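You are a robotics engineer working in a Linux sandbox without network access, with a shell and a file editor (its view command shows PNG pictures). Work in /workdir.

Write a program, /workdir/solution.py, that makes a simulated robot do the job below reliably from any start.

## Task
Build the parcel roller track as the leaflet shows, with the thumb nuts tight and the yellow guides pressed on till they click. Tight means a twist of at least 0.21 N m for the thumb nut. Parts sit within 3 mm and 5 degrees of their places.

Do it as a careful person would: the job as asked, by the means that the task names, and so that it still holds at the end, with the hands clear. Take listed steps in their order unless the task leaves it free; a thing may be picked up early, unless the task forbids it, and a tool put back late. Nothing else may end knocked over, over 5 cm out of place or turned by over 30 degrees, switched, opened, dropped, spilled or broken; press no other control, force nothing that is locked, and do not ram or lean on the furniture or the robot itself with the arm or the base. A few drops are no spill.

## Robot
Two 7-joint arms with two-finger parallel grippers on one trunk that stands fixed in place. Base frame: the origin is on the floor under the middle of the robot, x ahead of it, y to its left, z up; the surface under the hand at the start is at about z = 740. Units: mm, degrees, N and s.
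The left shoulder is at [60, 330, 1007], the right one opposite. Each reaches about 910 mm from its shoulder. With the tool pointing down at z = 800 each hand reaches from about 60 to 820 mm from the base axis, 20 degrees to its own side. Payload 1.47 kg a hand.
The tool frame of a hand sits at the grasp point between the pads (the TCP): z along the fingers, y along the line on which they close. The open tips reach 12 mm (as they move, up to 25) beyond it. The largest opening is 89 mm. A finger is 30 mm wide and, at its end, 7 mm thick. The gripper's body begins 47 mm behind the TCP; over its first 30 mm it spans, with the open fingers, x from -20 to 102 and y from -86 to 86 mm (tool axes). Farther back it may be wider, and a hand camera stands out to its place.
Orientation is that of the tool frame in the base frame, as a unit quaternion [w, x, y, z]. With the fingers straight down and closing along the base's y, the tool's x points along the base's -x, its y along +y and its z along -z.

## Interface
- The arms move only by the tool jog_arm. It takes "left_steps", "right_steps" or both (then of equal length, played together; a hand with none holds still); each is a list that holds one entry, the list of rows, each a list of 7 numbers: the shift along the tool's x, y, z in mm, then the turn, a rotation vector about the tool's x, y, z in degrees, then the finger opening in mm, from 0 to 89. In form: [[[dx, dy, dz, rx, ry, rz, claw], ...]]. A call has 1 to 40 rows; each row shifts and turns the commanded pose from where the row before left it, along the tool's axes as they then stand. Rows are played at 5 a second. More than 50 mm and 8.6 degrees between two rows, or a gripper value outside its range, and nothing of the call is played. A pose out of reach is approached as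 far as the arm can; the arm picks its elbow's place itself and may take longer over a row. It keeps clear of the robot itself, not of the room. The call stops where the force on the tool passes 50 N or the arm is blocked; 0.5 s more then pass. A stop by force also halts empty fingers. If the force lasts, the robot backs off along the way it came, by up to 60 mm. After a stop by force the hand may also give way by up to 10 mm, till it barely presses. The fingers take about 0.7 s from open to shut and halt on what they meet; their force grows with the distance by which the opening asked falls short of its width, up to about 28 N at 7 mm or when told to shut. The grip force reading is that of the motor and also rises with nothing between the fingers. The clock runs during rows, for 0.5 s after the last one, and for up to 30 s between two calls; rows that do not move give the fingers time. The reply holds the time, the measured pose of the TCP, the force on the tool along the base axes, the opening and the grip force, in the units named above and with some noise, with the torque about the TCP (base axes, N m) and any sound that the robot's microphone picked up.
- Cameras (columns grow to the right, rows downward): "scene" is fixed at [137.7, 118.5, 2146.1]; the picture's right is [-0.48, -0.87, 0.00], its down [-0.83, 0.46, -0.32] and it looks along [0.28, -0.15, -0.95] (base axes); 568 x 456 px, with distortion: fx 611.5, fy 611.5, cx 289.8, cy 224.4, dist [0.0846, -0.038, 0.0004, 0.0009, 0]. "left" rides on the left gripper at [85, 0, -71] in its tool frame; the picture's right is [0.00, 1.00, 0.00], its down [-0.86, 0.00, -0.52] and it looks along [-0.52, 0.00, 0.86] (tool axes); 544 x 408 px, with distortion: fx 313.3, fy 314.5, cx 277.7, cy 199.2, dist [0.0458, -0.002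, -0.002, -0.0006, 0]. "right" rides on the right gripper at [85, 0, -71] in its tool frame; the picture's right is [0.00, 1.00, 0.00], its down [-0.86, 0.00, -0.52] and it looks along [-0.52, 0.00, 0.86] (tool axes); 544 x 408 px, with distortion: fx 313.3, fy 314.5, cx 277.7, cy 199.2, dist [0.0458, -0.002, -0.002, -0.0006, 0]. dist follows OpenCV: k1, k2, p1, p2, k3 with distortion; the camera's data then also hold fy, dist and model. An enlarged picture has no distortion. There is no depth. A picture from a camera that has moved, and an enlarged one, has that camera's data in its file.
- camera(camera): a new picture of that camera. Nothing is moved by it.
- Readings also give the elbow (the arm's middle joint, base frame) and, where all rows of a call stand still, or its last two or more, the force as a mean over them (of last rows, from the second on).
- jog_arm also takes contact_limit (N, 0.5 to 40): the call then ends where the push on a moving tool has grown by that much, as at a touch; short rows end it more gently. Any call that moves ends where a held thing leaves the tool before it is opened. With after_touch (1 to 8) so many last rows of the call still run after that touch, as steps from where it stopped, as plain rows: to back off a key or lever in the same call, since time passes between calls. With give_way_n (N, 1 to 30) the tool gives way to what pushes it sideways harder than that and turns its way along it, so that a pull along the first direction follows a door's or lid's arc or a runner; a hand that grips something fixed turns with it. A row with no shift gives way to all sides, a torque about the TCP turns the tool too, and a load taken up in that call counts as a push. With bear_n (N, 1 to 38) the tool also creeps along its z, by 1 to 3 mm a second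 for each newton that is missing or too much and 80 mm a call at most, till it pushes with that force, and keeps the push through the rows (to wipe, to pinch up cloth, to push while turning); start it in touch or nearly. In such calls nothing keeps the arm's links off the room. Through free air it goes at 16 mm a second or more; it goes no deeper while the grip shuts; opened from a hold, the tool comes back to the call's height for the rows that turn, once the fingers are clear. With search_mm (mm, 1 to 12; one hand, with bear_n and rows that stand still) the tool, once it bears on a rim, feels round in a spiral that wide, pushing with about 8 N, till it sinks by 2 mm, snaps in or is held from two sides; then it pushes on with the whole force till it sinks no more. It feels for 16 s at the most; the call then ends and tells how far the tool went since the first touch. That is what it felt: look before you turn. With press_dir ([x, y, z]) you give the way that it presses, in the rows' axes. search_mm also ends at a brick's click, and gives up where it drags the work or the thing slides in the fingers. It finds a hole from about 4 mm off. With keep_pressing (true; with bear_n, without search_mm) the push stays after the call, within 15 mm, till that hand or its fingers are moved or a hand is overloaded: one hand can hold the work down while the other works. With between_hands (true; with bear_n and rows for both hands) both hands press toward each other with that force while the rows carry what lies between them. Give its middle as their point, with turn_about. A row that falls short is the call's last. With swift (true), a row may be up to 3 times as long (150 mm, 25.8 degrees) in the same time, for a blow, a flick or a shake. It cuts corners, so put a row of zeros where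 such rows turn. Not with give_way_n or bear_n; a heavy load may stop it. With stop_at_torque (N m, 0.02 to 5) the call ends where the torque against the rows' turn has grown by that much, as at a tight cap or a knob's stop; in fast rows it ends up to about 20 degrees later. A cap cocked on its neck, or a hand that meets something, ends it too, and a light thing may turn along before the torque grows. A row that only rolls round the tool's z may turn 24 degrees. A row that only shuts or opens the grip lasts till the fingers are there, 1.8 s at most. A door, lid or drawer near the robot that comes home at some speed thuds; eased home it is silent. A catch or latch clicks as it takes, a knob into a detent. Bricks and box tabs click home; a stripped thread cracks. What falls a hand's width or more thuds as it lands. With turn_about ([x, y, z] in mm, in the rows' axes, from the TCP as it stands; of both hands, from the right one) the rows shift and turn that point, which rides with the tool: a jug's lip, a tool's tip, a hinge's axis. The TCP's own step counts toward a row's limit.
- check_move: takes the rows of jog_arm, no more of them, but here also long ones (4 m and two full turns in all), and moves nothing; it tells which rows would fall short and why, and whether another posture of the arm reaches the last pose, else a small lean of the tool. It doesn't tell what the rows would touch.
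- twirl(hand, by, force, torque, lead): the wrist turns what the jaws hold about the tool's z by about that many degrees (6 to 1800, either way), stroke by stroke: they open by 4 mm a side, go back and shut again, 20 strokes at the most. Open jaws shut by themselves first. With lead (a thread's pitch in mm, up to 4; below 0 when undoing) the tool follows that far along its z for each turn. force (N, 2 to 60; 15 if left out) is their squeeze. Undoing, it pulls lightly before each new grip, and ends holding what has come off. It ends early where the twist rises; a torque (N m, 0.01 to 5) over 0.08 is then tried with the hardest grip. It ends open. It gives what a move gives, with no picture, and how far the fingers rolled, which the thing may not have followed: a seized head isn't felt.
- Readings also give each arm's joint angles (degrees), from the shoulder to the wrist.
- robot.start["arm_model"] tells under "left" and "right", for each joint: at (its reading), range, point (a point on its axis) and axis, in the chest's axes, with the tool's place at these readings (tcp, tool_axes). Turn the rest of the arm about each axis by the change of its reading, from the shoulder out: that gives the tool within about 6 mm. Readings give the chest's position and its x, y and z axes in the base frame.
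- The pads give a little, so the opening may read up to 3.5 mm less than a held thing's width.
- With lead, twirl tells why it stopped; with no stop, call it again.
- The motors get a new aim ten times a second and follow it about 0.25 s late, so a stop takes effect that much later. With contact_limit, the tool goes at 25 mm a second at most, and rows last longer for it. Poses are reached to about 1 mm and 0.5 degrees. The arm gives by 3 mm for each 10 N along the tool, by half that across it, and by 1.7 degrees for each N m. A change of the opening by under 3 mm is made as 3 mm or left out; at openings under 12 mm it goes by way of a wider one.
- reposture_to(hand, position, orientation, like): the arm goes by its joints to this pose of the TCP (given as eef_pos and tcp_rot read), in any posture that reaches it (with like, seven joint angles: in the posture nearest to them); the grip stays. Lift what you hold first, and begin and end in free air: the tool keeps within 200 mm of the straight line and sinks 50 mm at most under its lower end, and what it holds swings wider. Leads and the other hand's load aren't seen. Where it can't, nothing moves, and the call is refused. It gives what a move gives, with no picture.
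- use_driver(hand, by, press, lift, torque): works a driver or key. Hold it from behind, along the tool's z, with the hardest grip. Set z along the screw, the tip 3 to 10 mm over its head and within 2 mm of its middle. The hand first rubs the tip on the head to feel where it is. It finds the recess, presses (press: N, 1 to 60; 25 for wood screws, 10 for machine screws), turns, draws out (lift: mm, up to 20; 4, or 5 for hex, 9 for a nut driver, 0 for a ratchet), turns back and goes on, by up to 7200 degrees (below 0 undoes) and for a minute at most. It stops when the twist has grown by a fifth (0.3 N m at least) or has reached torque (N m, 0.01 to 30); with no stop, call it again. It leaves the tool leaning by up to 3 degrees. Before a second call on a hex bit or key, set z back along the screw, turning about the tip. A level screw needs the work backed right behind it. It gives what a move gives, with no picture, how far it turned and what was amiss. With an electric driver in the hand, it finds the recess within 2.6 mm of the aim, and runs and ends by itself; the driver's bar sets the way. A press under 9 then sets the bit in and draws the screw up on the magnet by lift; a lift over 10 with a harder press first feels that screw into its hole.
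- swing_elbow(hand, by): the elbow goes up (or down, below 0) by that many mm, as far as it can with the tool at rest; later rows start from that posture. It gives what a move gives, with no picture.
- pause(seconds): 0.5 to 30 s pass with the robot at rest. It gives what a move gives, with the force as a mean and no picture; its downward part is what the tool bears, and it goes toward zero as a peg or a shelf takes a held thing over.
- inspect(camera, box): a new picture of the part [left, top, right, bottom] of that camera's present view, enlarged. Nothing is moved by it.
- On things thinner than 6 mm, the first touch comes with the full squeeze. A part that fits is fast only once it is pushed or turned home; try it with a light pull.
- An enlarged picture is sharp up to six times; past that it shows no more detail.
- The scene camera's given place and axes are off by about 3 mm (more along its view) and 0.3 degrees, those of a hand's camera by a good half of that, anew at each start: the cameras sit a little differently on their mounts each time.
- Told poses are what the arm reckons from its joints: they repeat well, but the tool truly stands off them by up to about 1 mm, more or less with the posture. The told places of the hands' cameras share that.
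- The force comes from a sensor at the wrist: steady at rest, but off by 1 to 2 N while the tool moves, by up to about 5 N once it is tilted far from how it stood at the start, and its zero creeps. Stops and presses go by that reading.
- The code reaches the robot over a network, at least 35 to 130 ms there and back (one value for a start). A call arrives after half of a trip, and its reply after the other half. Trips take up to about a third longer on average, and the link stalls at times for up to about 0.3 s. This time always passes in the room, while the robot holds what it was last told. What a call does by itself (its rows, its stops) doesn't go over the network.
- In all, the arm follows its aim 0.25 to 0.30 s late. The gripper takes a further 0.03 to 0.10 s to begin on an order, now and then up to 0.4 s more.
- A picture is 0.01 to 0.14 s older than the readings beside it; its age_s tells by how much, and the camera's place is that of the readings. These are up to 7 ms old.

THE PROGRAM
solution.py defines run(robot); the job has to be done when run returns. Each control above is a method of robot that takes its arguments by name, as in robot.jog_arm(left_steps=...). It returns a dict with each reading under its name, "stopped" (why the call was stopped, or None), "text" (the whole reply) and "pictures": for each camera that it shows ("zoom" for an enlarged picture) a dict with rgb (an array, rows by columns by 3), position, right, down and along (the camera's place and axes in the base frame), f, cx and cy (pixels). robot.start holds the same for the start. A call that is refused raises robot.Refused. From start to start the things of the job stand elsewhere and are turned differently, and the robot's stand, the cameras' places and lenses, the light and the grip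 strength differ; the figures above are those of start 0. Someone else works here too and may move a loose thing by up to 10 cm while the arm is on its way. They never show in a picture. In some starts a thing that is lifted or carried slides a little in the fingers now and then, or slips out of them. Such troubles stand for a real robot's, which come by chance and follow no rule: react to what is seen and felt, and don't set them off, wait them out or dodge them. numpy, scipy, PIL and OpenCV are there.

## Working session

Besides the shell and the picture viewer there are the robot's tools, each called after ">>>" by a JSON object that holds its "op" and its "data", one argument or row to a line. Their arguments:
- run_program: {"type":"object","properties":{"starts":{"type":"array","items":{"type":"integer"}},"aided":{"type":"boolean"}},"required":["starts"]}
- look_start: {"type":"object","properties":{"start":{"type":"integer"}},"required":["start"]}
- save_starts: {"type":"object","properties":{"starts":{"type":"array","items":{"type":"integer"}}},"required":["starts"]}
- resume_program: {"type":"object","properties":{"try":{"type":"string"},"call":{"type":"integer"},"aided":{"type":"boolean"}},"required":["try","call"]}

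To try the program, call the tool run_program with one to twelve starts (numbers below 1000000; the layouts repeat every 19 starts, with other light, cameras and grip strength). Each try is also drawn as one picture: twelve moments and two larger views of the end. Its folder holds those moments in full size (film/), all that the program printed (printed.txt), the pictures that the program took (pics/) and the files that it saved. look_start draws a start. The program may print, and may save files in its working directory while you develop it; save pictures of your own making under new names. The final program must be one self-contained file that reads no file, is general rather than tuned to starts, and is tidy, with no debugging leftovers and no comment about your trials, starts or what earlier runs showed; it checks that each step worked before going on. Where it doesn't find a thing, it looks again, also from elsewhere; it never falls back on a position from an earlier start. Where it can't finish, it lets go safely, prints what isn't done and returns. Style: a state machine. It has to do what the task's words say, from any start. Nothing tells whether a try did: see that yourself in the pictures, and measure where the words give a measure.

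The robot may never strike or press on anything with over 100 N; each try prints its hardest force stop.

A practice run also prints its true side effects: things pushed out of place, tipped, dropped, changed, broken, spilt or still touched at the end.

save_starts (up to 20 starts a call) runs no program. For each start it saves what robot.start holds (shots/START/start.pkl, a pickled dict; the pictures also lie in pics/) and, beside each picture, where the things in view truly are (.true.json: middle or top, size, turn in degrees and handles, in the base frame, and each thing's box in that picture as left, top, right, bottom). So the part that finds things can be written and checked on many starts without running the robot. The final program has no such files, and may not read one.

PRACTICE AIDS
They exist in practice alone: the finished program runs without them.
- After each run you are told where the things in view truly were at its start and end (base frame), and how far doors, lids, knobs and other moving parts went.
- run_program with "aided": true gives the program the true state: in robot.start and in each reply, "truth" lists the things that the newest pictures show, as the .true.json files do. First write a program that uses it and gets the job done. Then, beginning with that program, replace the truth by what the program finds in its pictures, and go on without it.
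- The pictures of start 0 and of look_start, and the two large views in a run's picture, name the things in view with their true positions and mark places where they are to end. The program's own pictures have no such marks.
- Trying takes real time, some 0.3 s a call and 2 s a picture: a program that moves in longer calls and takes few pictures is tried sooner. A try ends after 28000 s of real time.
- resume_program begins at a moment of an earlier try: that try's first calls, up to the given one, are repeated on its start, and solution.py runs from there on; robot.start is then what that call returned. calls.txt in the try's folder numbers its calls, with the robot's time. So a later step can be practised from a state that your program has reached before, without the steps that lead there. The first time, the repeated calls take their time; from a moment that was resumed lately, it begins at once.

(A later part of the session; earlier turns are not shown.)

```bash
cd /workdir; cat dev/src/60_job.py
```

```text
# --------------------------------------------------------------------------------------------
# The job
# --------------------------------------------------------------------------------------------

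MOST_TROUBLES, MOST_TRIES, MOST_STROKES = 24, 12, 48
FREE_AIR_Z = 885.0          # a hand above this is clear of the track and all parts
TOUCH = 3.0                 # N
TIGHT = 0.31                # N m, with a margin over the 0.21 asked for
TORQUE_RISE = 0.006          # N m per degree, once a thumb nut bears on its rail
OUT_OF_PLACE = "may have left its seat"


class State(Enum):
    FIND_BED = auto()       # find the bed, and with it the mat
    SURVEY = auto()         # find the loose parts
    CHOOSE = auto()         # take the next place in the leaflet's order, and a part for it
    LOOK = auto()           # look at that part closely
    APPROACH = auto()       # plan, and bring the open hand over it
    GRIP = auto()
    TURN_OVER = auto()      # pass a long part that lay the wrong way up to the other hand
    SET_DOWN = auto()       # put it on the mat, to take it anew
    PLACE = auto()          # bring it to its place and feel it in
    CHECK = auto()          # see that it sits there
    TIGHTEN = auto()
    PRESS = auto()
    REVIEW = auto()         # look over the whole track after a step of the leaflet
    RECOVER = auto()        # let go and get clear after a trouble
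    END = auto()


def squared(held):
    """A part's pose in the tool frame once the pads have centred and aligned it."""
    x = held[:3, 0] * (1, 0, 1) / math.hypot(held[0, 0], held[2, 0])
    y = np.array([0.0, math.copysign(1.0, held[1, 1]), 0.0])
    return make_pose(held[:3, 3] * (1, 0, 1), np.c_[x, y, np.cross(x, y)])


class Job:
    """The state machine. Each state is the method of its name, and returns the next state."""

    def __init__(self, robot):
        self.robot = robot
        self.arms = [Arm(robot, side) for side in ("right", "left")]
        self.arm = self.arms[0]         # the one at work; the other is parked
        self.table, self.bed_known = None, False
        self.scene, self.scene_fix = None, np.eye(4)
        self.slot = self.part = self.plan = self.close_up = self.after_grip = None
        self.held = None                # the pose of self.part in the tool frame while it is held
        self.phantoms, self.reviewed = [], set()
        self.troubles = self.clicks_at_grip = 0

    def run(self):
        state = State.FIND_BED
        while state is not State.END:
            state = self.step(state)
        slots = self.table.slots if self.table else make_slots()
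        left = [f"the {slot.kind.name} of place {number} {slot.doubt or 'is not fitted'}"
                for number, slot in enumerate(slots, 1) if slot.doubt or not slot.done]
        print("Not done: " + "; ".join(left) if left else "The roller track is built.")

    def step(self, state):
        try:
            return getattr(self, state.name.lower())()
        except (Trouble, self.robot.Refused) as trouble:
            print(f"Trouble in {state.name}: {trouble}")
            self.troubles += 1
            for arm in self.arms:
                if not isinstance(trouble, Trouble):
                    arm.aim = arm.pose
            if self.troubles > MOST_TROUBLES + 3:
                return State.END
            carrying = self.held is not None and self.arm.grips
            return State.SET_DOWN if carrying and state is not State.SET_DOWN else State.RECOVER

    # ---- moving and looking ----

    def go(self, arm, target, opening=None):
        """Takes the arm and its load to the target, over all that is in the way."""
        if arm is not self.arm:
            self.park()
            self.arm = arm
        arm.unpark(arm.azimuth(target[:3, 3]))
        things = self.table.things() if self.table else []
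        points = np.vstack([hand_points(round(width)) for width in (arm.width, opening or arm.width)])
        if self.held is None:
            level = FREE_AIR_Z - 15 if math.dist(arm.aim[:2, 3], target[:2, 3]) > 120 else 0
            arm.move(*route(arm, target, points, things, 12, level), opening=opening)
        else:
            points = np.vstack([points, place(self.held, self.part.lie.shape.skin)])
            arm.move(*route(arm, target, points, things, 9), step=30)

    def park(self):
        arm = self.arm
        try:
            if not arm.parked:
                self.go(arm, arm.gate(arm.azimuth(arm.aim[:3, 3])), WIDE_OPEN)
        except Trouble:
            if arm.pose[2, 3] < FREE_AIR_Z:
                raise
        arm.park()

    def view_of(self, corners, arm, heading=None):
        """A hand camera's view of the corners; that arm's if it can get there."""
        for arm in sorted(self.arms, key=lambda other: other is not arm):
            way = heading_of(arm.aim[:3, 0]) if heading is None else heading
            tool = arm.viewpoint(corners, way)
            if tool is not None:
                self.go(arm, tool, WIDE_OPEN)
                return arm.look()
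        raise Trouble("no hand camera can see the place")

    def nearer_arm(self, point):
        return min(self.arms, key=lambda arm: math.dist(arm.shoulder, point))

    def overviews(self):
        """Views of the table: the scene camera's, then the hand cameras' patch by patch."""
        if self.scene is None:
            if self.table:
                self.park()
            for arm in self.arms:
                arm.park()
            self.scene = scene_view(self.robot)
            self.scene.pose = self.scene_fix @ self.scene.pose
        yield self.scene
        for y, x in itertools.product((-480, -160, 160, 480), (470, 700)):
            patch = place(shift(x, y, MAT_Z), block((-110, 110), (-150, 150), (0,)))
            arm = self.nearer_arm(patch.mean(axis=0))
            if arm.viewpoint(patch, 0) is not None:
                yield self.view_of(patch, arm, 0)

    def locate_track(self, view, reach=5):
        """Updates the bed's pose from a hand camera's view of it and its rails."""
        table = self.table
        others = table.laid(NUT, ROLLER, GUIDE, STOP)
        if self.held is not None:
            others.append((self.part.lie.shape, self.arm.pose @ self.held))
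        prior = shift(*table.bed[:2, 3], BED_Z) @ turn(z=heading_of(table.bed[:3, 0]))
        rough = search([view], table.track, prior, (reach, reach, 0, 0, 0, reach / 4), others)
        spread = (reach / 3, reach / 3, 0.7, 0.01, 0.01, reach / 12)
        fit = refine([view], table.track, rough, spread, others, prior)
        self.bed_known = fit.match > SEEN
        if not self.bed_known:
            raise Trouble("the bed is not where it was")
        table.bed = fit.pose

    def locate_held(self, view):
        """Updates how the part sits in the fingers, where it may have slid or swung.

        Returns whether the view shows it there.
        """
        lie, tool, fits = self.part.lie, self.arm.pose, []
        plain = self.part.kind is GUIDE     # a plain bar shows its depth poorly, and its x only at an end
        along, depth = (12 * shows_end(lie, self.held), 0.02) if plain else (12, 1)
        for way in lie.ways if lie.is_round else (0,):
            pose = tool @ self.held @ turn(z=way)
            if plain:
                pose = search([view], lie.shape, pose, (along, 1.5, 0, 0, 0, 0.6))
            kept = refine([view], lie.shape, pose, (along / 4 or 0.02, 0.3, depth, 0.05, depth, 0.2))
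            rough = search([view], lie.shape, kept.pose, (along, 1.5, 12, 0, 10, 0))
            slid = refine([view], lie.shape, rough, (along / 4 or 0.02, 0.3, 1, 0.05, 1, 0.2))
            fits += [(kept.match + (0.25 if plain else 0.1), kept, way), (slid.match, slid, way)]
        fits = [entry for entry in fits if entry[1].match > PLAINLY_SEEN]
        if fits:
            _, fit, way = max(fits, key=lambda entry: entry[0])
            self.held = invert(tool) @ fit.pose @ turn(z=-way)
        return bool(fits)

    def locate_laid(self, view, slot):
        """The pose, in the bed's frame, in which the view shows the slot's part; or None."""
        table, shape = self.table, slot.kind.upright.shape
        others, expected = table.assembly(but=slot), table.bed @ slot.found
        spans = (15 if slot.kind is GUIDE else 6, 6, 0, 0, 0, 30 if slot.kind is NUT else 2)
        rough = search([view], shape, expected, spans, others)
        fit = refine([view], shape, rough, (1, 1, 1, 0.1, 1, 10), others, expected)
        return invert(table.bed) @ fit.pose if fit.match > SEEN else None

    def make_plan(self):
        """How to take the part, and the state that follows the grip."""
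        part, table = self.part, self.table
        if part.lie is part.kind.upright:
            plan, after = plan_carry(self.arms, part, slot_goals(table, self.slot), table), State.PLACE
        elif part.kind.is_long:
            plan, after = plan_turn_over(self.arms, part, table), State.TURN_OVER
        else:
            plan, after = plan_carry(self.arms, part, mat_goals(table, part, True), table), State.SET_DOWN
        if plan is None:
            plan, after = plan_carry(self.arms, part, mat_goals(table, part), table), State.SET_DOWN
        return plan, after

    def update_part(self, part):
        self.table.loose = [part] + [other for other in self.table.loose if other is not self.part
                                     and not (other.kind is part.kind and clash(other, part))]
        self.part = part

    def let_go(self):
        self.arm.set_fingers(round(self.part.lie.width + RELEASE_GAP))
        self.held = None

    def finish_slot(self):
        kind, self.slot.done = self.slot.kind, True
        if kind in self.reviewed or not all(slot.done for slot in self.table.slots_of(kind)):
            return State.CHOOSE
        return State.REVIEW

    # ---- states ----

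    def find_bed(self):
        self.scene = None
        view, seen = next(((view, pose) for view in self.overviews()
                           for pose in [find_bed(view)] if pose is not None), (None, None))
        if seen is None:
            raise Trouble("the bed is nowhere to be seen")
        first = self.table is None
        if first:
            self.table = Table(shift(*seen[:2, 3], BED_Z) @ turn(z=heading_of(seen[:3, 0])))
        self.table.bed = seen
        self.locate_track(self.view_of(place(seen, BED.box), self.arm, 0), reach=12)
        if first:
            self.table.room = raised(self.table.bed, BED_Z - self.table.bed[2, 3])
        if view is self.scene:
            fix = self.table.bed @ invert(seen)
            self.scene_fix, view.pose = fix @ self.scene_fix, fix @ view.pose
        return State.SURVEY

    def survey(self):
        table, found = self.table, []
        wanted = next((slot.kind for slot in table.slots if slot.found is None), None)
        for view in self.overviews():
            self.scene = None
            found += [part for part in find_parts(view, table, self.phantoms)
                      if not any(clash(part, other) for other in found)]
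            table.loose = list(found)
            if wanted is None or any(part.kind is wanted for part in found):
                return State.CHOOSE
        self.phantoms, self.troubles = [], self.troubles + MOST_TROUBLES // 3
        raise Trouble(f"no {wanted.name} is to be seen")

    def choose(self):
        table = self.table
        slot = self.slot = next((slot for slot in table.slots if not slot.done), None)
        if slot is None or (slot.tries >= MOST_TRIES and not slot.engaged):
            self.park()
            return State.END
        if slot.tries >= MOST_TRIES:
            slot.doubt = "may not be fast"
            return self.finish_slot()
        slot.tries += 1
        if self.arm.twisted:
            self.park()
        if slot.found is not None:
            return State.CHECK
        self.part = table.part_for(slot)
        return State.LOOK if self.part else State.SURVEY

    def look(self):
        guess, kind, table = self.part, self.part.kind, self.table
        plan, _ = self.make_plan()
        arm = plan.arm if plan else self.nearer_arm(guess.pose[:3, 3])
        heading = heading_of(plan.grip[:3, 0]) if plan else 0
        heading += 100 * sum(apart(phantom.pose, guess.pose) < 30 for phantom in self.phantoms)
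        view = self.view_of(place(guess.pose, guess.lie.shape.box), arm, heading)
        part, fit = fit_best(view, kind, look_alikes(kind, guess.pose), table, True)
        if fit.match < PLAINLY_SEEN:
            paint_out_assembly(view, table)
            nearby = bar_candidates(view, kind.paint, kind.bar, guess.pose, [(-240, 240)] * 2, 3)
            part, fit = fit_best(view, kind, [*nearby, guess.pose], table, True)
        if fit.match < SEEN:
            self.phantoms.append(guess)
            raise Trouble(f"the {kind.name} is not where it seemed to be")
        self.close_up = view
        self.update_part(fit_closely([view], part, table))
        return State.APPROACH if apart(part.pose, guess.pose) < 25 else State.CHOOSE

    def approach(self):
        part = self.part
        plan, self.after_grip = self.make_plan()
        if plan is None:
            self.phantoms.append(part)
            raise Trouble(f"no hand can get at the {part.kind.name}")
        self.go(plan.arm, raised(plan.grip, part.lie.depth + 40), plan.opening)
        view, shape, others = plan.arm.look(), part.lie.shape, self.table.assembly()
        rough = search([view], shape, part.pose, (5, 5, 0, 0, 0, 2), others)
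        fit = refine([view], shape, rough, (3, *LEVEL_SPREAD[1:]), others)
        if fit.match < SEEN:
            return State.CHOOSE
        self.update_part(fit_closely([self.close_up, view], replace(part, pose=fit.pose), self.table))
        if self.part.lie is not part.lie or apart(self.part.pose, part.pose) > 6:
            return State.CHOOSE
        moved = unrolled(self.part.pose) @ invert(unrolled(part.pose))
        if part.lie.is_round or angle_between(moved[:3, 0], (1, 0, 0)) > 90:
            moved = shift(*self.part.pose[:3, 3] - part.pose[:3, 3])
        self.plan = replace(plan, grip=moved @ plan.grip, part=replace(plan.part, pose=moved @ plan.part.pose))
        return State.GRIP

    def grip(self):
        arm, plan, part = self.arm, self.plan, self.part
        above = part.lie.depth + 5
        self.table.failed_grips.append(plan.grip)
        arm.move(raised(plan.grip, above))
        if arm.feel((0, 0, -above), TOUCH + 1, step=4) and arm.pose[2, 3] > plan.grip[2, 3] + 4:
            raise Trouble(f"the fingers met something on their way to the {part.kind.name}")
        arm.set_fingers(0)
        if not -4.5 < arm.width - part.lie.width < 3:
            width = arm.width
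            arm.set_fingers(plan.opening)
            raise Trouble(f"the fingers shut to {width} mm on the {part.kind.name}")
        self.table.failed_grips.pop()
        self.held = squared(invert(arm.pose) @ plan.part.pose)
        self.clicks_at_grip = sum(arm.clicks for arm in self.arms)
        self.table.loose.remove(part)
        if part.kind is ROLLER:
            self.table.chocks.append(levelled(part.pose))
        return self.after_grip

    def turn_over(self):
        giver, part = self.arm, self.part
        taker = next(arm for arm in self.arms if arm is not giver)
        offer = self.plan.goal @ invert(self.held)
        giver.move(raised(giver.aim, 70), step=30)
        giver.move(offer, step=30)
        if not self.locate_held(giver.look()) and not giver.grips:
            raise Trouble(f"the {part.kind.name} has left the fingers")
        upright, take = taker_grip(part, giver.pose @ self.held, invert(self.held)[0, 3])
        ready = take @ shift(z=-70)
        try:
            taker.unpark(0)
            taker.move(ready, opening=45)
            taker.move(take @ shift(z=-30))
            if taker.feel(30 * take[:3, 2], TOUCH + 1):
                raise Trouble(f"the other hand bumped into the {part.kind.name}")
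            taker.set_fingers(0)
            if not -4.5 < taker.width - part.kind.upright.width < 3:
                raise Trouble(f"the other hand missed the {part.kind.name}")
        except Trouble:
            taker.set_fingers(45)
            taker.move(taker.aim @ shift(z=-70), taker.gate(0))
            taker.park()
            raise
        self.part, self.arm = Part(part.kind, part.kind.upright, upright), taker
        self.held, self.plan = squared(invert(taker.pose) @ upright), None
        giver.set_fingers(50)
        giver.move(giver.aim @ shift(z=-70), giver.gate(0))
        giver.park()
        return State.SET_DOWN

    def set_down(self):
        arm, part, table = self.arm, self.part, self.table
        tipped = self.plan is not None and abs(self.plan.goal[2, 0]) > 0.9
        goal = plan_set_down(arm, part, self.held, mat_goals(table, part, tipped), table)
        if goal is None:
            raise Trouble(f"there is no room to set the {part.kind.name} down")
        self.go(arm, raised(goal, 25) @ invert(self.held))
        above = 8 if self.locate_held(arm.look()) else 25
        arm.move(raised(goal, above) @ invert(self.held))
        arm.feel((0, 0, -above - 12), TOUCH, step=2)
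        self.let_go()
        table.loose.append(Part(part.kind, part.kind.upright, goal @ turn(y=90)) if tipped
                           else replace(part, pose=goal))
        grip = arm.aim
        arm.move(raised(grip, 45))
        if self.after_grip is State.PLACE:
            table.failed_grips.append(grip)
            self.park()
        return State.CHOOSE if self.bed_known else State.FIND_BED

    def place(self):
        arm, slot, table, kind = self.arm, self.slot, self.table, self.slot.kind
        in_bed = invert(table.bed) @ self.plan.goal
        leeway = 3.2 + kind.upright.shape.high[1] * abs(in_bed[2, 1]) * (kind is not ROLLER)
        self.go(arm, raised(self.plan.goal, kind.entry + 10) @ invert(self.held))
        for peck in peck_offsets(kind):
            view = arm.look()
            if not self.locate_held(view):
                raise Trouble(f"the {kind.name} is not in the fingers as it was")
            self.locate_track(view)
            tool = table.bed @ in_bed @ peck @ invert(self.held)
            hand = place(tool, hand_points(round(kind.upright.width + RELEASE_GAP)))
            if arm.slack(tool) < 0 or overlap(table.things(), hand, 0.0) > 2:
                raise Trouble(f"the {kind.name} has slid too far in the fingers")
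            arm.move(raised(tool, kind.entry + 4), step=20)
            touched = arm.feel((0, 0, -kind.entry - 14), TOUCH, step=2)
            if touched and kind.bedding:
                arm.press(kind.bedding)
            if touched and arm.pose[2, 3] - tool[2, 3] < leeway:
                self.let_go()
                slot.found = raised(table.seat(slot), kind.proud)
                return State.CHECK
            arm.move(raised(arm.aim, tool[2, 3] + kind.entry + 10 - arm.aim[2, 3]), step=20)
        raise Trouble(f"the {kind.name} does not go into its place")

    def check(self):
        slot, table, kind = self.slot, self.table, self.slot.kind
        view = self.view_of(place(table.bed @ slot.found, kind.upright.shape.box), self.arm)
        self.locate_track(view)
        found = self.locate_laid(view, slot)
        sideways, high, angle = table.misfit(slot, found)
        if sideways < 2.3 and high < kind.proud + 3.3 and angle < (2 if kind.is_long else 6):
            table.record(slot, found)
        elif not slot.engaged:
            print(f"The {kind.name} does not sit in its place; it is taken again.")
            table.loose.append(Part(kind, kind.upright, table.bed @ (slot.found if found is None else found)))
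            table.record(slot, None)
            return State.CHOOSE
        if kind is NUT:
            return State.TIGHTEN
        return State.PRESS if kind.push else self.finish_slot()

    def tighten(self):
        slot, table = self.slot, self.table
        height = float(np.clip(slot.found[2, 3] - slot.home[2, 3], 0, NUT.proud))
        point = place(table.bed @ slot.home, (0, 0, NUT.upright.shape.high[2] - 7 + height))
        plan = plan_stroke(self.arms, point, table, slot)
        if plan is None:
            raise Trouble("no hand can turn the thumb nut")
        arm, middle, opening = plan.arm, plan.grip, 42
        self.go(arm, raised(middle @ turn(z=-STROKE / 2), 25), opening)
        if arm.feel((0, 0, -25), TOUCH + 1, step=4):
            raise Trouble("the fingers met something on their way to the thumb nut")
        arm.set_fingers(opening)
        idle_force, idle_torque, slot.engaged = arm.force, arm.torque, True
        stroke, turned, strokes = STROKE, 0.0, 0
        while strokes < MOST_STROKES:
            rows = []
            for _ in range(3 if height > 1.5 else 1):
                sink = min(height, THREAD_PITCH * stroke / 360)
                height, middle, strokes = height - sink, raised(middle, -sink), strokes + 1
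                arc = [middle @ turn(z=angle) for angle in np.linspace(0, stroke, 4) - STROKE / 2]
                back = [middle @ turn(z=angle) for angle in np.linspace(turned, 0, 4)[1:] - STROKE / 2]
                rows += arm.rows_to([arm.aim, *back], opening) + arm.rows_to([*arc, arc[-1]], 0)
                turned = stroke
            arm.play(rows + arm.rows_to([arm.aim]))
            if not -4.5 < arm.width - NUT.upright.width < 5:
                slot.engaged = False
                raise Trouble("the thumb nut is not between the fingers")
            force = arm.force - idle_force
            torque = (arm.torque - idle_torque + np.cross(arm.pose[:3, 3] - point, force) / 1000)[2]
            if torque >= TIGHT:
                arm.set_fingers(opening)
                slot.found = slot.home
                return self.finish_slot()
            stroke = min(STROKE, 28 + (TIGHT - torque) / TORQUE_RISE)
            middle = shift(*GIVE_ACROSS / 2 * force[:2]) @ middle
        raise Trouble("the thumb nut does not get tight")

    def press(self):
        slot, table, kind = self.slot, self.table, self.slot.kind
        top = place(table.bed @ slot.found, (0, 0, kind.upright.shape.high[2]))
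        plan = plan_press(self.arms, top, table, slot)
        if plan is None:
            raise Trouble(f"no hand can press on the {kind.name}")
        arm = plan.arm
        self.go(arm, raised(plan.grip, 20), 0)
        slot.engaged = arm.feel((0, 0, -30), TOUCH, step=2)
        if not slot.engaged:
            raise Trouble(f"the {kind.name} is not under the fingers")
        arm.press(kind.push)
        high = arm.pose[2, 3] - plan.grip[2, 3] + slot.found[2, 3] - slot.home[2, 3]
        arm.move(raised(arm.aim, 25))
        if high > 2.8 or (kind is GUIDE and sum(arm.clicks for arm in self.arms) == self.clicks_at_grip):
            raise Trouble(f"the {kind.name} has not gone home")
        slot.found = raised(slot.found, slot.home[2, 3] - slot.found[2, 3])
        return self.finish_slot()

    def review(self):
        table, kind = self.table, self.slot.kind
        view = self.view_of(place(table.bed, BED.box), self.arm, 0)
        self.locate_track(view)
        self.reviewed.add(kind)
        for slot in table.slots:
            if slot.found is not None:
                found = self.locate_laid(view, slot)
                sideways, high, angle = table.misfit(slot, found)
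                if sideways < 3 and high < 3 and angle < 5:
                    slot.doubt = slot.doubt.replace(OUT_OF_PLACE, "")
                    if slot.kind is RAIL and kind is NUT:
                        table.record(slot, found)
                elif slot.kind is kind:
                    slot.done = False
                else:
                    slot.doubt = OUT_OF_PLACE
        return State.CHOOSE

    def recover(self):
        arm, self.scene = self.arm, None
        if self.held is not None and arm.grips:
            arm.feel((0, 0, TABLE_Z - arm.aim[2, 3]), TOUCH, step=4)
        self.held = None
        arm.set_fingers(min(round(arm.width + RELEASE_GAP), WIDE_OPEN))
        self.park()
        if self.troubles > MOST_TROUBLES:
            return State.END
        return State.SURVEY if self.bed_known else State.FIND_BED


def run(robot):
    Job(robot).run()
```

```bash
cd /workdir; cat dev/dbg.py dev/vt.py dev/lg.sh dev/sum.py dev/ed.py dev/build.sh
```

```text
# ---- development overlay: logging and snapshots ----
import pickle, time, os, json, traceback, io, warnings
warnings.simplefilter("ignore")
np.set_printoptions(suppress=True, precision=2, linewidth=200)
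_LOG = []
_NAMED = {}
for _n, _k in dict(RAIL=RAIL, NUT=NUT, ROLLER=ROLLER, GUIDE=GUIDE, STOP=STOP).items():
    _NAMED[_n] = _k
    for _i, _l in enumerate(_k.lies):
        _NAMED[f"{_n}.{_i}"] = _l
        _NAMED[f"{_n}.{_i}.shape"] = _l.shape
for _n in "BED ROOM CHOCKS Job Arm Table Slot Part Plan View Shape Solid State Fit".split():
    _NAMED[_n] = globals()[_n]
_IDS = {id(v): k for k, v in _NAMED.items()}


class _Spy:
    def __init__(self, robot):
        self._r, self.start, self.Refused, self.calls, self.clock, self.last = robot, robot.start, robot.Refused, 0, 0.0, robot.start
        self.pics, self.truth = 0, None
    def __getattr__(self, name):
        f = getattr(self._r, name)
        def call(**kw):
            self.calls += 1
            try:
                r = f(**kw)
            except self.Refused as e:
                log(f"   #{self.calls} {name} REFUSED {e}")
                raise
            self.clock, self.last = r.get("clock", self.clock), r
            self.pics += bool(r.get("pictures"))
            if r.get("truth"): self.truth = r["truth"]
            side = "left" if "left_steps" in kw or "left" in (kw.get("hand"), kw.get("camera")) else "right"
            if name == "camera":
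                log(f"   #{self.calls} camera {kw['camera']}")
            elif name != "inspect":
                rows = kw.get(side + "_steps", [[]])[0]
                heard = re.findall(r"heard[^\n]*", r["text"])
                opts = {k: v for k, v in kw.items() if not k.endswith("_steps") and k not in ("like", "orientation", "position", "hand", "camera")}
                log(f"   #{self.calls} t={self.clock:.1f} {name} {side[0]} n={len(rows)} {opts or ''} p={r.get(side+'_eef_pos')} F={r.get(side+'_contact_force')} T={r.get(side+'_wrist_torque')} w={r.get(side+'_width')} {r['stopped'] or ''} {heard or ''}")
            return r
        return call


def log(text):
    with open("log.txt", "a") as f:
        f.write(text + "\n")


def _six(p):
    return np.r_[p[:3, 3], Rotation.from_matrix(p[:3, :3]).as_euler("xyz", degrees=True)].round(1).tolist()


def _dump(obj, path, spy):
    class P(pickle.Pickler):
        def persistent_id(self, o):
            return "robot" if o is spy else _IDS.get(id(o))
    with open(path, "wb") as f:
        P(f).dump(obj)


def _load(path, spy):
    class U(pickle.Unpickler):
        def persistent_load(self, key):
            return spy if key == "robot" else _NAMED[key]
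    with open(path, "rb") as f:
        return U(f).load()


def _view_state(self):
    return {k: (v.astype(np.float16) if k == "rgb" else v) for k, v in self.__dict__.items() if k not in ("edges", "paints")}
def _view_set(self, d):
    self.__dict__.update(d); self.rgb = self.rgb.astype(np.float32)
View.__getstate__, View.__setstate__ = _view_state, _view_set


def _wrap(owner, name, after):
    f = getattr(owner, name) if not isinstance(owner, dict) else owner[name]
    def g(*a, **k):
        r = f(*a, **k)
        try:
            after(r, *a, **k)
        except Exception as e:
            log(f"   (log failed {name}: {e!r})")
        return r
    if isinstance(owner, dict): owner[name] = g
    else: setattr(owner, name, g)


_FITS = []
_wrap(globals(), "refine", lambda r, views, shape, pose, *a, **k: _FITS.append((r, pose)))
_BEST = []
_wrap(globals(), "best_fit", lambda r, *a: _BEST.append(r[1]))
def _m():
    return f"match {_FITS[-1][0].match:.2f}/{_FITS[-1][0].amount:.0f}"
_old_held = Job.locate_held
def _locate_held(self, view, *a, **k):
    before, n = self.held, len(_FITS)
    try:
        return _old_held(self, view, *a, **k)
    finally:
        log(f"  held {[round(f.match, 2) for f, _ in _FITS[n:]]} change {untwist(invert(before) @ self.held).round(1).tolist()} pose {_six(self.arm.pose @ self.held)}")
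Job.locate_held = _locate_held
_old_track = Job.locate_track
def _locate_track(self, view, *a, **k):
    before = self.table.bed
    try:
        return _old_track(self, view, *a, **k)
    finally:
        log(f"  track {_m()} change {untwist(invert(before) @ self.table.bed).round(2).tolist()} bed {_six(self.table.bed)}")
Job.locate_track = _locate_track
_wrap(Job, "locate_laid", lambda r, self, view, slot, *a, **k: log(f"  laid {slot.kind.name} {_m()} off-home {untwist(invert(slot.home) @ invert(self.table.bed) @ _FITS[-1][0].pose).round(1).tolist()}" + (f" misfit {np.round(self.table.misfit(slot, r), 1)}" if r is not None else " NONE")))
_wrap(globals(), "fit_closely", lambda r, views, part, table: log(f"  closely {r.kind.name} lie {r.kind.lies.index(r.lie)} match {_BEST[-1].match:.2f}/{_BEST[-1].amount:.0f} {_six(r.pose)} from {_six(part.pose)}"))
_wrap(globals(), "find_parts", lambda r, *a: [log(f"  found {p.kind.name} lie {p.kind.lies.index(p.lie)} {_six(p.pose)}") for p in r])
_wrap(Arm, "calibrate", lambda r, self, view: log(f"  calibrate {self.side} {_m()} {None if self.mount_fix is None else untwist(self.mount_fix).round(2).tolist()}"))
def _plan_log(r, self):
    p = r[0]
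    log(f"  plan {r[1].name} " + ("NONE" if p is None else f"{p.arm.side} cost {p.cost:.1f} open {p.opening} tool-in-part {_six(invert(p.held))} grip {_six(p.grip)} goal {_six(p.goal)} slack {p.arm.slack(p.grip):.0f},{p.arm.slack(p.goal @ invert(p.held)):.0f}"))
_wrap(Job, "make_plan", _plan_log)
_LOOKS = []
def _look_log(r, self):
    _LOOKS.append(dict(call=self.robot.calls, pic=self.robot.pics, side=self.side, pose=r.pose, tool=self.pose, width=self.width, truth=self.robot.truth))
_wrap(Arm, "look", _look_log)

_old_step = Job.step
def _step(self, state):
    spy = self.robot
    os.makedirs("snap", exist_ok=True)
    keep = self.scene; self.scene = None
    _dump((self, state, spy.calls, spy.pics), f"snap/{spy.calls:04d}_{state.name}.pkl", spy)
    self.scene = keep
    number = self.table.slots.index(self.slot) + 1 if self.slot else 0
    log(f"{state.name} call {spy.calls} t={spy.clock:.0f} cpu={time.process_time():.0f} slot {number} {self.slot.kind.name if self.slot else ''}")
    troubles = self.troubles
    r = _old_step(self, state)
    if self.troubles != troubles:
        log(f"!! TROUBLE in {state.name}")
    return r
Job.step = _step
_print = print
def print(*a):
    log("PRINT " + " ".join(map(str, a)))
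    _print(*a)


def run(robot):
    spy = _Spy(robot)
    conf = json.load(open("/workdir/dev/conf.json")) if os.path.exists("/workdir/dev/conf.json") else {}
    state, job = State.FIND_BED, None
    if conf.get("skip_tighten"):
        def _skip(self):
            self.reviewed.add(NUT)
            return self.finish_slot()
        Job.tighten = _skip
    try:
        if conf.get("resume") and robot.start["clock"] > 0:
            job, state, spy.calls, spy.pics = _load(conf["resume"], spy)
            for arm in job.arms:
                arm.reading = robot.start
        else:
            job = Job(spy)
        while state is not State.END:
            if conf.get("until") and job.table and job.table.slots[conf["until"] - 1].done:
                break
            if job.troubles >= conf.get("troubles", 99) or spy.clock > conf.get("clock", 1e9):
                break
            state = job.step(state)
        _print(f"t={spy.clock:.0f} calls={spy.calls} pics={spy.pics} cpu={time.process_time():.0f} troubles={job.troubles} done={''.join('x' if s.done else '.' for s in job.table.slots)} {[(i+1, s.doubt) for i, s in enumerate(job.table.slots) if s.doubt]}")
    except Exception:
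        log(traceback.format_exc())
        _print(traceback.format_exc()[-300:])
    finally:
        pickle.dump(_LOOKS, open("looks.pkl", "wb"))
# helpers for looking at fits while developing
import sys,glob,json,pickle,os
src=''.join(open(f).read()+'\n\n' for f in sorted(glob.glob('/workdir/dev/src/*.py')))
open('/tmp/sol.py','w').write(src); sys.path.insert(0,'/tmp')
from sol import *
from PIL import Image
np.set_printoptions(suppress=True,precision=2,linewidth=200)
BEDS={0:(635,-120),7:(635,-120),16:(635,-120),1:(735,30),2:(685,-70),10:(685,-70),11:(685,-70),18:(685,-70),3:(635,30),4:(635,-70),14:(635,-70),5:(585,-20),6:(685,-120),17:(685,-120),8:(685,-170),15:(685,-170),9:(585,-120),12:(635,-20),13:(685,-20)}
def load(path):
    d=json.load(open(path[:-4]+'.json')); d['rgb']=np.array(Image.open(path).convert('RGB')); return d
def draw(view,items,scale=2,crop=None,others=()):
    im=cv2.resize((255*(view.rgb/255)**0.7).astype(np.uint8),None,fx=scale,fy=scale,interpolation=cv2.INTER_CUBIC)
    im[cv2.resize(view.blind,im.shape[1::-1],interpolation=cv2.INTER_NEAREST)>0,2]=120
    allp=[]
    for shape,pose in items:
        o=view.outline(shape,pose,others)
        if not len(o.points): continue
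        uv=o.pixels(pose); r=o.response(uv[:,None])[:,0]; allp.append(uv)
        for p,q in zip(uv,r):
            cv2.circle(im,tuple(int(v) for v in ((p+.5)*scale-.5)*16),12,(int(255*(1-q)),int(255*q),0),-1,cv2.LINE_AA,4)
    if crop and allp:
        a=np.vstack(allp); lo=np.maximum((a.min(0)-crop)*scale,0).astype(int); hi=((a.max(0)+crop)*scale).astype(int); im=im[lo[1]:hi[1],lo[0]:hi[0]]
    return im
def sheet(ims,cols,out='/workdir/view/a.png',cell=None):
    if cell: ims=[cv2.resize(i,None,fx=min(cell[0]/i.shape[1],cell[1]/i.shape[0]),fy=min(cell[0]/i.shape[1],cell[1]/i.shape[0]),interpolation=cv2.INTER_AREA) for i in ims]
    W=max(i.shape[1] for i in ims);H=max(i.shape[0] for i in ims); M=np.zeros((H*((len(ims)+cols-1)//cols),W*cols,3),np.uint8)
    for k,i in enumerate(ims): M[k//cols*H:k//cols*H+i.shape[0],k%cols*W:k%cols*W+i.shape[1]]=i
    Image.fromarray(M).save(out)
def show(p): return np.r_[p[:3,3],Rotation.from_matrix(p[:3,:3]).as_euler('xyz',degrees=True)]
def unpack(d):
    v=View.__new__(View); v.pose=d['pose'].copy(); v.focus=d['focus']; v.centre=d['centre']; v.dist=d['dist']; v.blind=d['blind']
    v.rgb=cv2.GaussianBlur(d['raw'].astype(np.float32),(0,0),0.7) if 'raw' in d else d['rgb'].astype(np.float32); return v
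def datas(): 
    for f in sorted(glob.glob('/workdir/runs/*/data.pkl')): yield int(f.split('start')[1].split('/')[0]),pickle.load(open(f,'rb'))
def truebed(s): return shift(*BEDS[s%19],756)@turn(z=-90)
KINDS=(RAIL,NUT,ROLLER,GUIDE,STOP)
NM={"rail":"notched rail","thumb nut":"thumb nut","roller":"steel roller","side guide":"side guide","end stop":"end stop"}
import sol as _sol
_NAMED = {}
for _n, _k in dict(RAIL=RAIL, NUT=NUT, ROLLER=ROLLER, GUIDE=GUIDE, STOP=STOP).items():
    _NAMED[_n] = _k
    for _i, _l in enumerate(_k.lies):
        _NAMED[f"{_n}.{_i}"] = _l; _NAMED[f"{_n}.{_i}.shape"] = _l.shape
for _n in "BED ROOM CHOCKS Job Arm Table Slot Part Plan View Shape Solid State Fit".split(): _NAMED[_n] = getattr(_sol,_n)
def _vs(self,d): self.__dict__.update(d); self.rgb=self.rgb.astype(np.float32)
View.__setstate__=_vs
def snap(run,call):
    """the last snapshot made before that call"""
    fs=[f for f in glob.glob(f'/workdir/runs/{run}/snap/*.pkl') if int(os.path.basename(f)[:4])<call]
    order=[f"{int(l.split()[2]):04d}_{l.split()[0]}.pkl" for l in open(f'/workdir/runs/{run}/log.txt') if re.match(r'[A-Z_]+ call',l)]
    f=max(fs,key=lambda f:len(order)-order[::-1].index(os.path.basename(f)))
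    class U(pickle.Unpickler):
        def persistent_load(self,key): return None if key=='robot' else _NAMED[key]
    job,state,*_=U(open(f,'rb')).load(); return job,state
_looks={}
def looks(run):
    if run not in _looks:
        L=pickle.load(open(f'/workdir/runs/{run}/looks.pkl','rb'))
        files=sorted((f for f in glob.glob(f'/workdir/runs/{run}/pics/*.png') if re.search('(left|right).png',f) and not os.path.basename(f).startswith('000')),key=lambda f:int(os.path.basename(f).split('_')[0]))
        for l,f in zip(L,files[len(files)-len(L):]): l['file']=f
        _looks[run]={l['call']:l for l in L}
    return _looks[run]
def getview(run,call):
    l=looks(run)[call]; v=View(load(l['file'])); v.pose=l['pose']
    v.blind=v.mask([place(l['tool'],c) for c in finger_blocks(l['width'])]); v.tool=l['tool']; v.truth=l['truth']; return v
def scenes(run):
    """the stitched scene views of a run, in order"""
    fs=sorted(glob.glob(f'/workdir/runs/{run}/pics/*.png'),key=lambda f:int(os.path.basename(f).split('_')[0])); out=[]
    for i,f in enumerate(fs):
        if f.endswith('scene.png') and len(fs)>i+9 and all(g.endswith('zoom.png') for g in fs[i+1:i+10]): out.append(fs[i:i+10])
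    return out
def scene(run,k,fix=None):
    fs=scenes(run)[k]; v=stitch(load(fs[0]),[load(f) for f in fs[1:]])
    if fix is not None: v.pose=fix@v.pose
    return v
#!/bin/bash
# lg.sh run from to : log between two call numbers (all) ; lg.sh run : short
if [ -z "$2" ]; then grep -v '^   #\|^  found\|TROUBLE' runs/$1/log.txt | cut -c1-220
else awk -v a=$2 -v b=$3 '{ if ($1 ~ /^#/) c=substr($1,2)+0; if ($2=="call") c=$3+0; if (c>=a && c<=b) print }' runs/$1/log.txt | grep -v '^  found' | sed 's/jog_arm //' | cut -c1-260; fi
import sys,re
# one line per placing: pecks, in-hand, misfit
for run in sys.argv[1:]:
    print(run); line=''; state=''
    for l in open(f'/workdir/runs/{run}/log.txt'):
        m=re.match(r'([A-Z_]+) call (\d+) t=(\d+) cpu=\d+ slot (\d+) (.*)',l)
        if m:
            state=m[1]
            if state=='LOOK':
                print(line); line=f' {m[4]:>2} {m[5][-5:]:5s} #{m[2]} t{m[3]}'
            elif state not in('CHOOSE','APPROACH','GRIP','PLACE','CHECK'): line+=f' {state[:4]}#{m[2]}'
        elif l.startswith('  plan') and state=='APPROACH':
            m=re.search(r'plan (\w+) (\w)\w+ cost (\S+).*tool-in-part \[(.*?)\]',l)
            if m: t=[float(x) for x in m[4].split(',')]; line+=f' {m[2]}({t[0]:.0f},{t[4]:.0f})'
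        elif l.startswith('  closely'): line+=' c'+re.search(r'match (\S+)/',l)[1][1:]
        elif l.startswith('  held'):
            m=re.search(r'held (\[.*?\]) change (\[.*?\])',l); c=eval(m[2]); line+=f' H{max(eval(m[1])):.2f}({c[0]},{c[2]},{c[4]})'.replace('0.','.')
        elif l.startswith('  track') and state!='REVIEW': line+=' T'+re.search(r'match (\S+)/',l)[1][1:]
        elif l.startswith('  laid') and state!='REVIEW':
            m=re.search(r'match (\S+)/.*?(misfit.*|NONE)',l); line+=f' L{m[1][1:]}{re.sub(" +"," ",m[2].replace("misfit ",""))}'
        elif l.startswith('PRINT'): line+=' !!'+l[6:].strip().replace('Trouble in ','')[:50]
        elif 'heard' in l: line+=' '+l[l.index('heard'):].strip()[:20].strip("']")
    print(line)
import glob
def sub(old,new,count=1):
    hits=[p for p in glob.glob('/workdir/dev/src/*.py')+['/workdir/dev/dbg.py'] if old in open(p).read()]
    assert len(hits)==1,(hits,old[:80])
    s=open(hits[0]).read(); assert count==0 or s.count(old)==count,(s.count(old),old[:80])
    open(hits[0],'w').write(s.replace(old,new))
def between(start,end,new):
    hits=[p for p in glob.glob('/workdir/dev/src/*.py') if start in open(p).read()]
    assert len(hits)==1,(hits,start)
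    s=open(hits[0]).read(); a=s.index(start); b=s.index(end,a+len(start)) if end else len(s)
    open(hits[0],'w').write(s[:a]+new+s[b:])
#!/bin/bash
# build.sh [extra files]: joins the sources into solution.py
cd /workdir; python - "$@" <<'P'
import sys,glob
parts=[open(f).read().strip('\n') for f in sorted(glob.glob('dev/src/*.py'))+sys.argv[1:]]
open('solution.py','w').write('\n\n\n'.join(parts)+'\n')
P
python -m py_compile solution.py && wc -l solution.py
```

```bash
cd /workdir; python dev/sum.py 022_start8 022_start10 022_start11 022_start12 022_start13 022_start5 022_start15 | grep -E '^022|guide|stop' | cut -c1-330
```

```text
022_start8
 14 guide #304 t832 c.81 r(55,0) c.58 H.72(-.0,.0,-.0) T.62 T.65 L.79[0.1 1.5 0.3] PRES#326 heard: snap
 15 guide #336 t887 c.77 r(55,0) c.65 H.62(1.1,.0,-.0) T.30 T.49 L.83[0.4 1.5 0. ] PRES#355 heard: snap REVI#364
 16  stop #366 t934 c.58 r(0,0) c.64 H.69(.1,-.3,-.3) T.56 T.46 L.58[0.4 0.6 0.3] PRES#388 REVI#399
022_start10
 14 guide #307 t826 c.81 r(58,10) c.62 H.64(.6,.0,-.0) T.59 T.68 L.78[0.2 1.8 0.3] PRES#329 heard: snap
 15 guide #339 t880 c.83 r(55,0) c.77 H.53(.3,.0,-.0) T.46 T.41 L.81[0.3 1.5 0.2] PRES#357 heard: snap REVI#366
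 16  stop #368 t926 c.59 r(-0,0) c.63 H.60(-.1,-.3,-.2) T.54 T.64 L.52[0.5 0.5 0. ] PRES#391 REVI#402
022_start11
 14 guide #296 t804 c.78 r(11,-45) c.76 H.79(-.1,.0,-.0) T.61 T.61 L.58[0.3 1.5 0.3] PRES#318 heard: snap
 15 guide #328 t856 c.58 r(-75,0) c.53 TURN#335 H.38(-.0,.0,.0) SET_#346 H.64(-1.5,.0,-.0)
 15 guide #352 t904 c.82 r(-55,0) c.68 H.57(-1.2,.0,.0) T.35 T.39 L.81[0.4 1.4 0.1] PRES#373 heard: snap REVI#382
 16  stop #384 t954 c.45 r(0,0) c.52 H.62(-.5,-.0,-.1) T.58 T.59 L.54[0.5 0.3 0.2] PRES#407 REVI#418
022_start12
 14 guide #286 t788 c.75 r(55,0) c.71 H.64(1.7,.0,-.0) T.60 T.65 L.77[0.2 1.2 0.2] PRES#308 heard: snap
 15 guide #318 t842 c.79 r(55,0) c.72 H.73(1.4,.0,-.0) T.40 T.50 L.83[0.1 1.2 0.1] PRES#336 heard: snap REVI#345
 16  stop #347 t887 c.59 r(0,0) c.62 H.69(.5,-.3,-.2) T.61 T.51 L.36[0.2 0.4 0.5] PRES#369 REVI#379
022_start13
 14 guide #290 t809 c.72 r(58,10) c.69 H.59(.3,.0,-.0) T.62 T.67 L.76[0.1 1.4 0.1] PRES#314 heard: snap
 15 guide #324 t866 c.79 r(55,0) c.79 H.69(-.2,.0,-.0) T.40 T.52 L.80[0.4 1.7 0.1] PRES#343 heard: snap REVI#352
 16  stop #354 t914 c.54 r(-0,0) c.62 H.61(.6,.4,.0) T.57 T.55 L.51[0.2 0.7 0.2] PRES#376 REVI#388
022_start5
 14 guide #288 t798 c.70 r(55,0) c.54 H.64(3.3,.0,-.0) T.55 T.66 L.58[1.1 1.8 1.1] PRES#310 !!PRESS: the side guide has not gone home RECO#324 SURV#327 T.61 L.44[2.3 1.1 2. ] PRES#340 !!PRESS: the side guide has not gone home RECO#353 SURV#356 T.62 L.43[1.4 1.3 1.1] PRES#369 !!PRESS: the side guide has not gone home RECO#383 SUR
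022_start15
 11 oller #245 t740 c.51 l(-37,-20) c.53 !!PLACE: the left arm stopped: stopped in row 11 (le RECO#256 SURV#259
 14 guide #320 t864 c.68 r(55,0) c.55 H.51(-4.8,.0,-.0) T.60 T.59 L.27[0.3 1.1 0.2] PRES#342 !!PRESS: the right arm stopped: stopped in row 3 (ri RECO#355 SURV#358 T.58 L.12NONE PRES#371 !!PRESS: the side guide has not gone home RECO#386 SURV#389 T.58 L.10NONE PRES#402 !!PRESS: the side guide has not gone home RECO#417 SURV#420 
```

```bash
cd /workdir; dev/lg.sh 022_start5 286 325
```

```text
   #286 camera left
  track match 0.58/285 change [-0.74, 0.55, 0.64, -0.0, -0.0, 0.08] bed [584.7, -18.1, 755.8, 0.0, 0.0, -89.9]
  laid roller match 0.61/71 off-home [-0.1, 0.5, 0.0, -0.0, 0.2, 0.2] misfit [0.6 0.  0.2]
REVIEW call 286 t=796 cpu=49 slot 13 roller
   #287 t=797.8 l n=6  p=[575.7, -17.7, 967.9] F=[0.0, 0.1, 0.2] T=[-0.01, -0.01, -0.01] w=88.4  
   #288 camera left
  track match 0.60/402 change [-0.23, 0.07, 0.18, 0.0, 0.0, -0.01] bed [584.8, -17.9, 756.0, 0.0, 0.0, -89.9]
  laid rail match 0.59/173 off-home [-0.2, 0.1, 0.7, 0.0, 0.2, 0.2] misfit [0.2 0.7 0.3]
  laid rail match 0.63/137 off-home [0.2, 0.7, 0.0, 0.0, 0.2, 0.0] misfit [0.7 0.  0.2]
  laid thumb nut match 0.67/36 off-home [-0.2, -0.1, -0.1, -0.0, -0.0, 18.9] misfit [ 0.2 -0.1  0. ]
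  laid thumb nut match 0.74/24 off-home [-0.3, 0.3, -0.3, -0.0, -0.0, -7.9] misfit [ 0.4 -0.3  0. ]
  laid thumb nut match 0.65/36 off-home [0.2, 0.0, -0.1, -0.0, -0.0, -9.3] misfit [ 0.2 -0.1  0. ]
  laid thumb nut match 0.67/23 off-home [0.3, -0.1, -0.2, 0.0, 0.1, 13.2] misfit [ 0.3 -0.2  0.1]
  laid roller match 0.59/57 off-home [0.1, -0.7, -0.2, 0.0, -0.2, 0.0] misfit [ 0.8 -0.2  0.2]
  laid roller match 0.62/58 off-home [0.2, -0.1, -0.4, 0.0, -0.1, 0.1] misfit [ 0.3 -0.4  0.1]
  laid roller match 0.57/58 off-home [0.4, -0.8, -0.3, 0.0, -0.3, 0.4] misfit [ 0.7 -0.3  0.4]
  laid roller match 0.59/61 off-home [0.4, 0.0, -0.4, 0.0, -0.1, 0.3] misfit [ 0.1 -0.4  0.2]
  laid roller match 0.59/62 off-home [0.6, 0.3, -0.2, 0.0, -0.1, 0.1] misfit [ 0.4 -0.2  0.1]
  laid roller match 0.63/57 off-home [0.4, -0.2, -0.2, 0.0, -0.0, 0.5] misfit [ 0.1 -0.2  0.4]
  laid roller match 0.64/59 off-home [-0.1, 0.6, -0.1, 0.0, 0.1, 0.4] misfit [ 0.8 -0.1  0.3]
CHOOSE call 288 t=798 cpu=50 slot 13 roller
LOOK call 288 t=798 cpu=50 slot 14 side guide
  plan PLACE right cost 4.4 open 34 tool-in-part [55.0, 0.0, 23.0, 180.0, 0.0, 0.0] grip [672.9, -479.1, 778.9, 180.0, 3.9, -15.7] goal [650.9, -17.5, 796.8, 0.0, 0.0, -89.7] slack 68,68
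   #289 t=801.2 l n=8  p=[457.5, 62.0, 959.9] F=[0.1, -0.1, 0.0] T=[0.03, 0.02, -0.01] w=88.4  
   #290 t=804.5 reposture_to l n=0  p=[259.3, 520.6, 1000.2] F=[-0.1, -0.1, 0.1] T=[0.03, -0.03, -0.01] w=88.4  
   #291 t=806.2 reposture_to r n=0  p=[530.0, -430.2, 958.9] F=[0.8, 0.2, -0.2] T=[-0.03, 0.09, -0.02] w=88.7  
   #292 t=808.9 r n=10  p=[609.4, -448.0, 916.3] F=[0.7, 0.2, 0.1] T=[-0.03, 0.08, -0.02] w=88.7  
   #293 camera right
  closely side guide lie 0 match 0.70/50 [621.5, -478.3, 757.5, 0.0, 3.2, -14.7] from [618.3, -477.5, 759.5, -0.0, 0.0, -14.9]
APPROACH call 293 t=809 cpu=51 slot 14 side guide
  plan PLACE right cost 3.9 open 34 tool-in-part [55.0, 0.0, 23.0, 180.0, 0.0, 0.0] grip [675.9, -492.5, 777.4, 180.0, 3.2, -14.7] goal [650.9, -17.5, 796.8, 0.0, 0.0, -89.7] slack 65,68
   #294 t=812.2 r n=9  p=[675.4, -492.9, 829.1] F=[1.1, 0.5, 0.1] T=[-0.08, 0.14, 0.0] w=34.0  
   #295 camera right
  closely side guide lie 0 match 0.54/105 [621.1, -478.4, 757.4, -0.0, 3.1, -14.7] from [622.6, -479.1, 757.4, 0.0, 3.2, -14.6]
GRIP call 295 t=812 cpu=51 slot 14 side guide
   #296 t=813.8 r n=3  p=[674.8, -492.7, 794.6] F=[0.9, 0.3, -0.1] T=[-0.04, 0.12, -0.01] w=34.0  
   #297 t=815.5 r n=5 {'contact_limit': 4.0} p=[675.3, -492.8, 776.8] F=[0.8, 0.4, 0.1] T=[-0.07, 0.11, -0.01] w=34.0  
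   #298 t=816.9 r n=2  p=[675.5, -492.7, 777.1] F=[1.0, 0.4, 0.0] T=[-0.08, 0.15, -0.01] w=13.7  
PLACE call 298 t=817 cpu=51 slot 14 side guide
   #299 t=822.8 r n=24  p=[651.5, -72.2, 833.3] F=[0.5, 0.3, -0.5] T=[-0.08, 0.05, -0.02] w=13.7  
   #300 camera right
  held [0.46, 0.64] change [3.3, -0.8, 0.0, -0.0, -0.0, 0.1] pose [650.4, -20.3, 810.8, 0.1, 0.2, -89.5]
  track match 0.55/97 change [0.18, -2.14, 0.93, -0.0, -0.0, 0.19] bed [582.7, -18.1, 756.9, -0.0, 0.0, -89.7]
   #301 t=824.1 r n=2  p=[649.7, -69.1, 828.0] F=[1.0, 0.4, -0.6] T=[-0.09, 0.13, -0.01] w=13.7  
   #302 t=826.4 r n=9 {'contact_limit': 3.0} p=[650.6, -68.6, 817.0] F=[0.7, 0.0, 1.3] T=[-0.15, 0.09, -0.01] w=13.7 stopped in row 8 (right hand): the force on the tool changed by as much as was asked; the commanded pose now lies on the row's line, as far alo
   #303 t=827.6 r n=3  p=[650.4, -68.6, 816.9] F=[0.5, -0.8, 4.9] T=[0.02, 0.07, 0.11] w=13.7  
   #304 t=828.8 r n=3  p=[650.9, -68.6, 816.9] F=[-0.2, 0.8, 6.4] T=[-0.4, 0.11, -0.04] w=13.7  
   #305 t=830.0 r n=3  p=[651.0, -68.6, 816.8] F=[-0.5, -0.2, 8.2] T=[-0.11, 0.14, 0.0] w=13.7  
   #306 t=831.3 r n=3  p=[651.0, -68.6, 816.8] F=[-2.2, -1.2, 11.2] T=[-0.09, 0.19, 0.0] w=13.7  
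   #307 t=832.3 r n=2  p=[650.8, -68.6, 816.8] F=[0.3, 0.0, 0.6] T=[0.1, 0.07, 0.02] w=13.7  
   #308 t=833.5 r n=2  p=[651.0, -68.5, 816.8] F=[0.7, 0.4, 0.1] T=[-0.07, 0.1, -0.01] w=19.6  
CHECK call 308 t=834 cpu=52 slot 14 side guide
   #309 t=836.7 r n=12  p=[635.8, -4.1, 954.2] F=[0.7, 0.4, 0.0] T=[-0.05, 0.09, -0.02] w=88.4  
   #310 camera right
  track match 0.66/278 change [0.42, 0.15, 0.02, 0.0, -0.0, -0.03] bed [582.8, -18.5, 757.0, -0.0, 0.0, -89.7]
  laid side guide match 0.58/51 off-home [-1.1, 0.8, 1.8, -0.0, 1.1, 0.0] misfit [1.1 1.8 1.1]
PRESS call 310 t=837 cpu=52 slot 14 side guide
   #311 t=840.5 r n=13  p=[649.3, -17.0, 851.9] F=[0.7, 0.3, 0.1] T=[-0.04, 0.1, -0.02] w=0.0  
   #312 t=843.8 r n=15 {'contact_limit': 3.0} p=[649.5, -17.1, 831.0] F=[0.7, 0.1, 0.9] T=[-0.06, 0.1, -0.01] w=0.0 stopped in row 13 (right hand): the force on the tool changed by as much as was asked; the commanded pose now lies on the row's line, as far alo
   #313 t=845.0 r n=3  p=[649.7, -16.9, 831.0] F=[-1.6, -1.3, 6.0] T=[-0.04, 0.12, -0.03] w=0.0  
   #314 t=846.2 r n=3  p=[649.8, -17.0, 830.9] F=[-4.0, -1.9, 11.2] T=[-0.09, 0.24, -0.03] w=0.0  
   #315 t=847.4 r n=3  p=[649.6, -17.0, 830.9] F=[-5.6, -3.7, 16.1] T=[-0.12, 0.27, 0.01] w=0.0  
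   #316 t=848.6 r n=3  p=[649.5, -17.0, 830.9] F=[-5.5, -3.5, 20.3] T=[-0.18, 0.33, 0.0] w=0.0  
   #317 t=849.9 r n=3  p=[649.5, -17.0, 830.9] F=[-5.0, -3.2, 24.3] T=[-0.18, 0.36, 0.0] w=0.0  
   #318 t=851.1 r n=3  p=[649.5, -17.0, 830.9] F=[-8.0, -4.7, 30.0] T=[-0.29, 0.46, 0.0] w=0.0  
   #319 t=852.4 r n=3  p=[649.4, -17.0, 830.9] F=[-6.2, -3.5, 31.6] T=[-0.28, 0.42, -0.01] w=0.0  
   #320 t=853.6 r n=3  p=[649.3, -17.1, 830.9] F=[-4.4, -2.6, 31.9] T=[-0.24, 0.39, 0.01] w=0.0  
   #321 t=854.8 r n=3  p=[649.2, -17.1, 831.0] F=[-3.1, -1.6, 33.5] T=[-0.26, 0.35, 0.0] w=0.0  
   #322 t=856.1 r n=3  p=[649.2, -17.1, 831.0] F=[-3.7, -2.2, 35.0] T=[-0.24, 0.38, 0.02] w=0.0  
   #323 t=857.5 r n=4  p=[649.0, -17.0, 831.1] F=[0.4, 0.3, 0.6] T=[-0.1, 0.06, -0.01] w=0.0  
   #324 t=858.7 r n=3  p=[648.8, -16.9, 856.0] F=[0.5, 0.2, -0.1] T=[-0.04, 0.06, -0.02] w=0.0  
PRINT Trouble in PRESS: the side guide has not gone home
!! TROUBLE in PRESS
RECOVER call 324 t=859 cpu=53 slot 14 side guide
   #325 t=859.9 r n=2  p=[648.8, -17.0, 855.8] F=[0.6, 0.0, 0.1] T=[-0.01, 0.07, -0.01] w=5.9  
```

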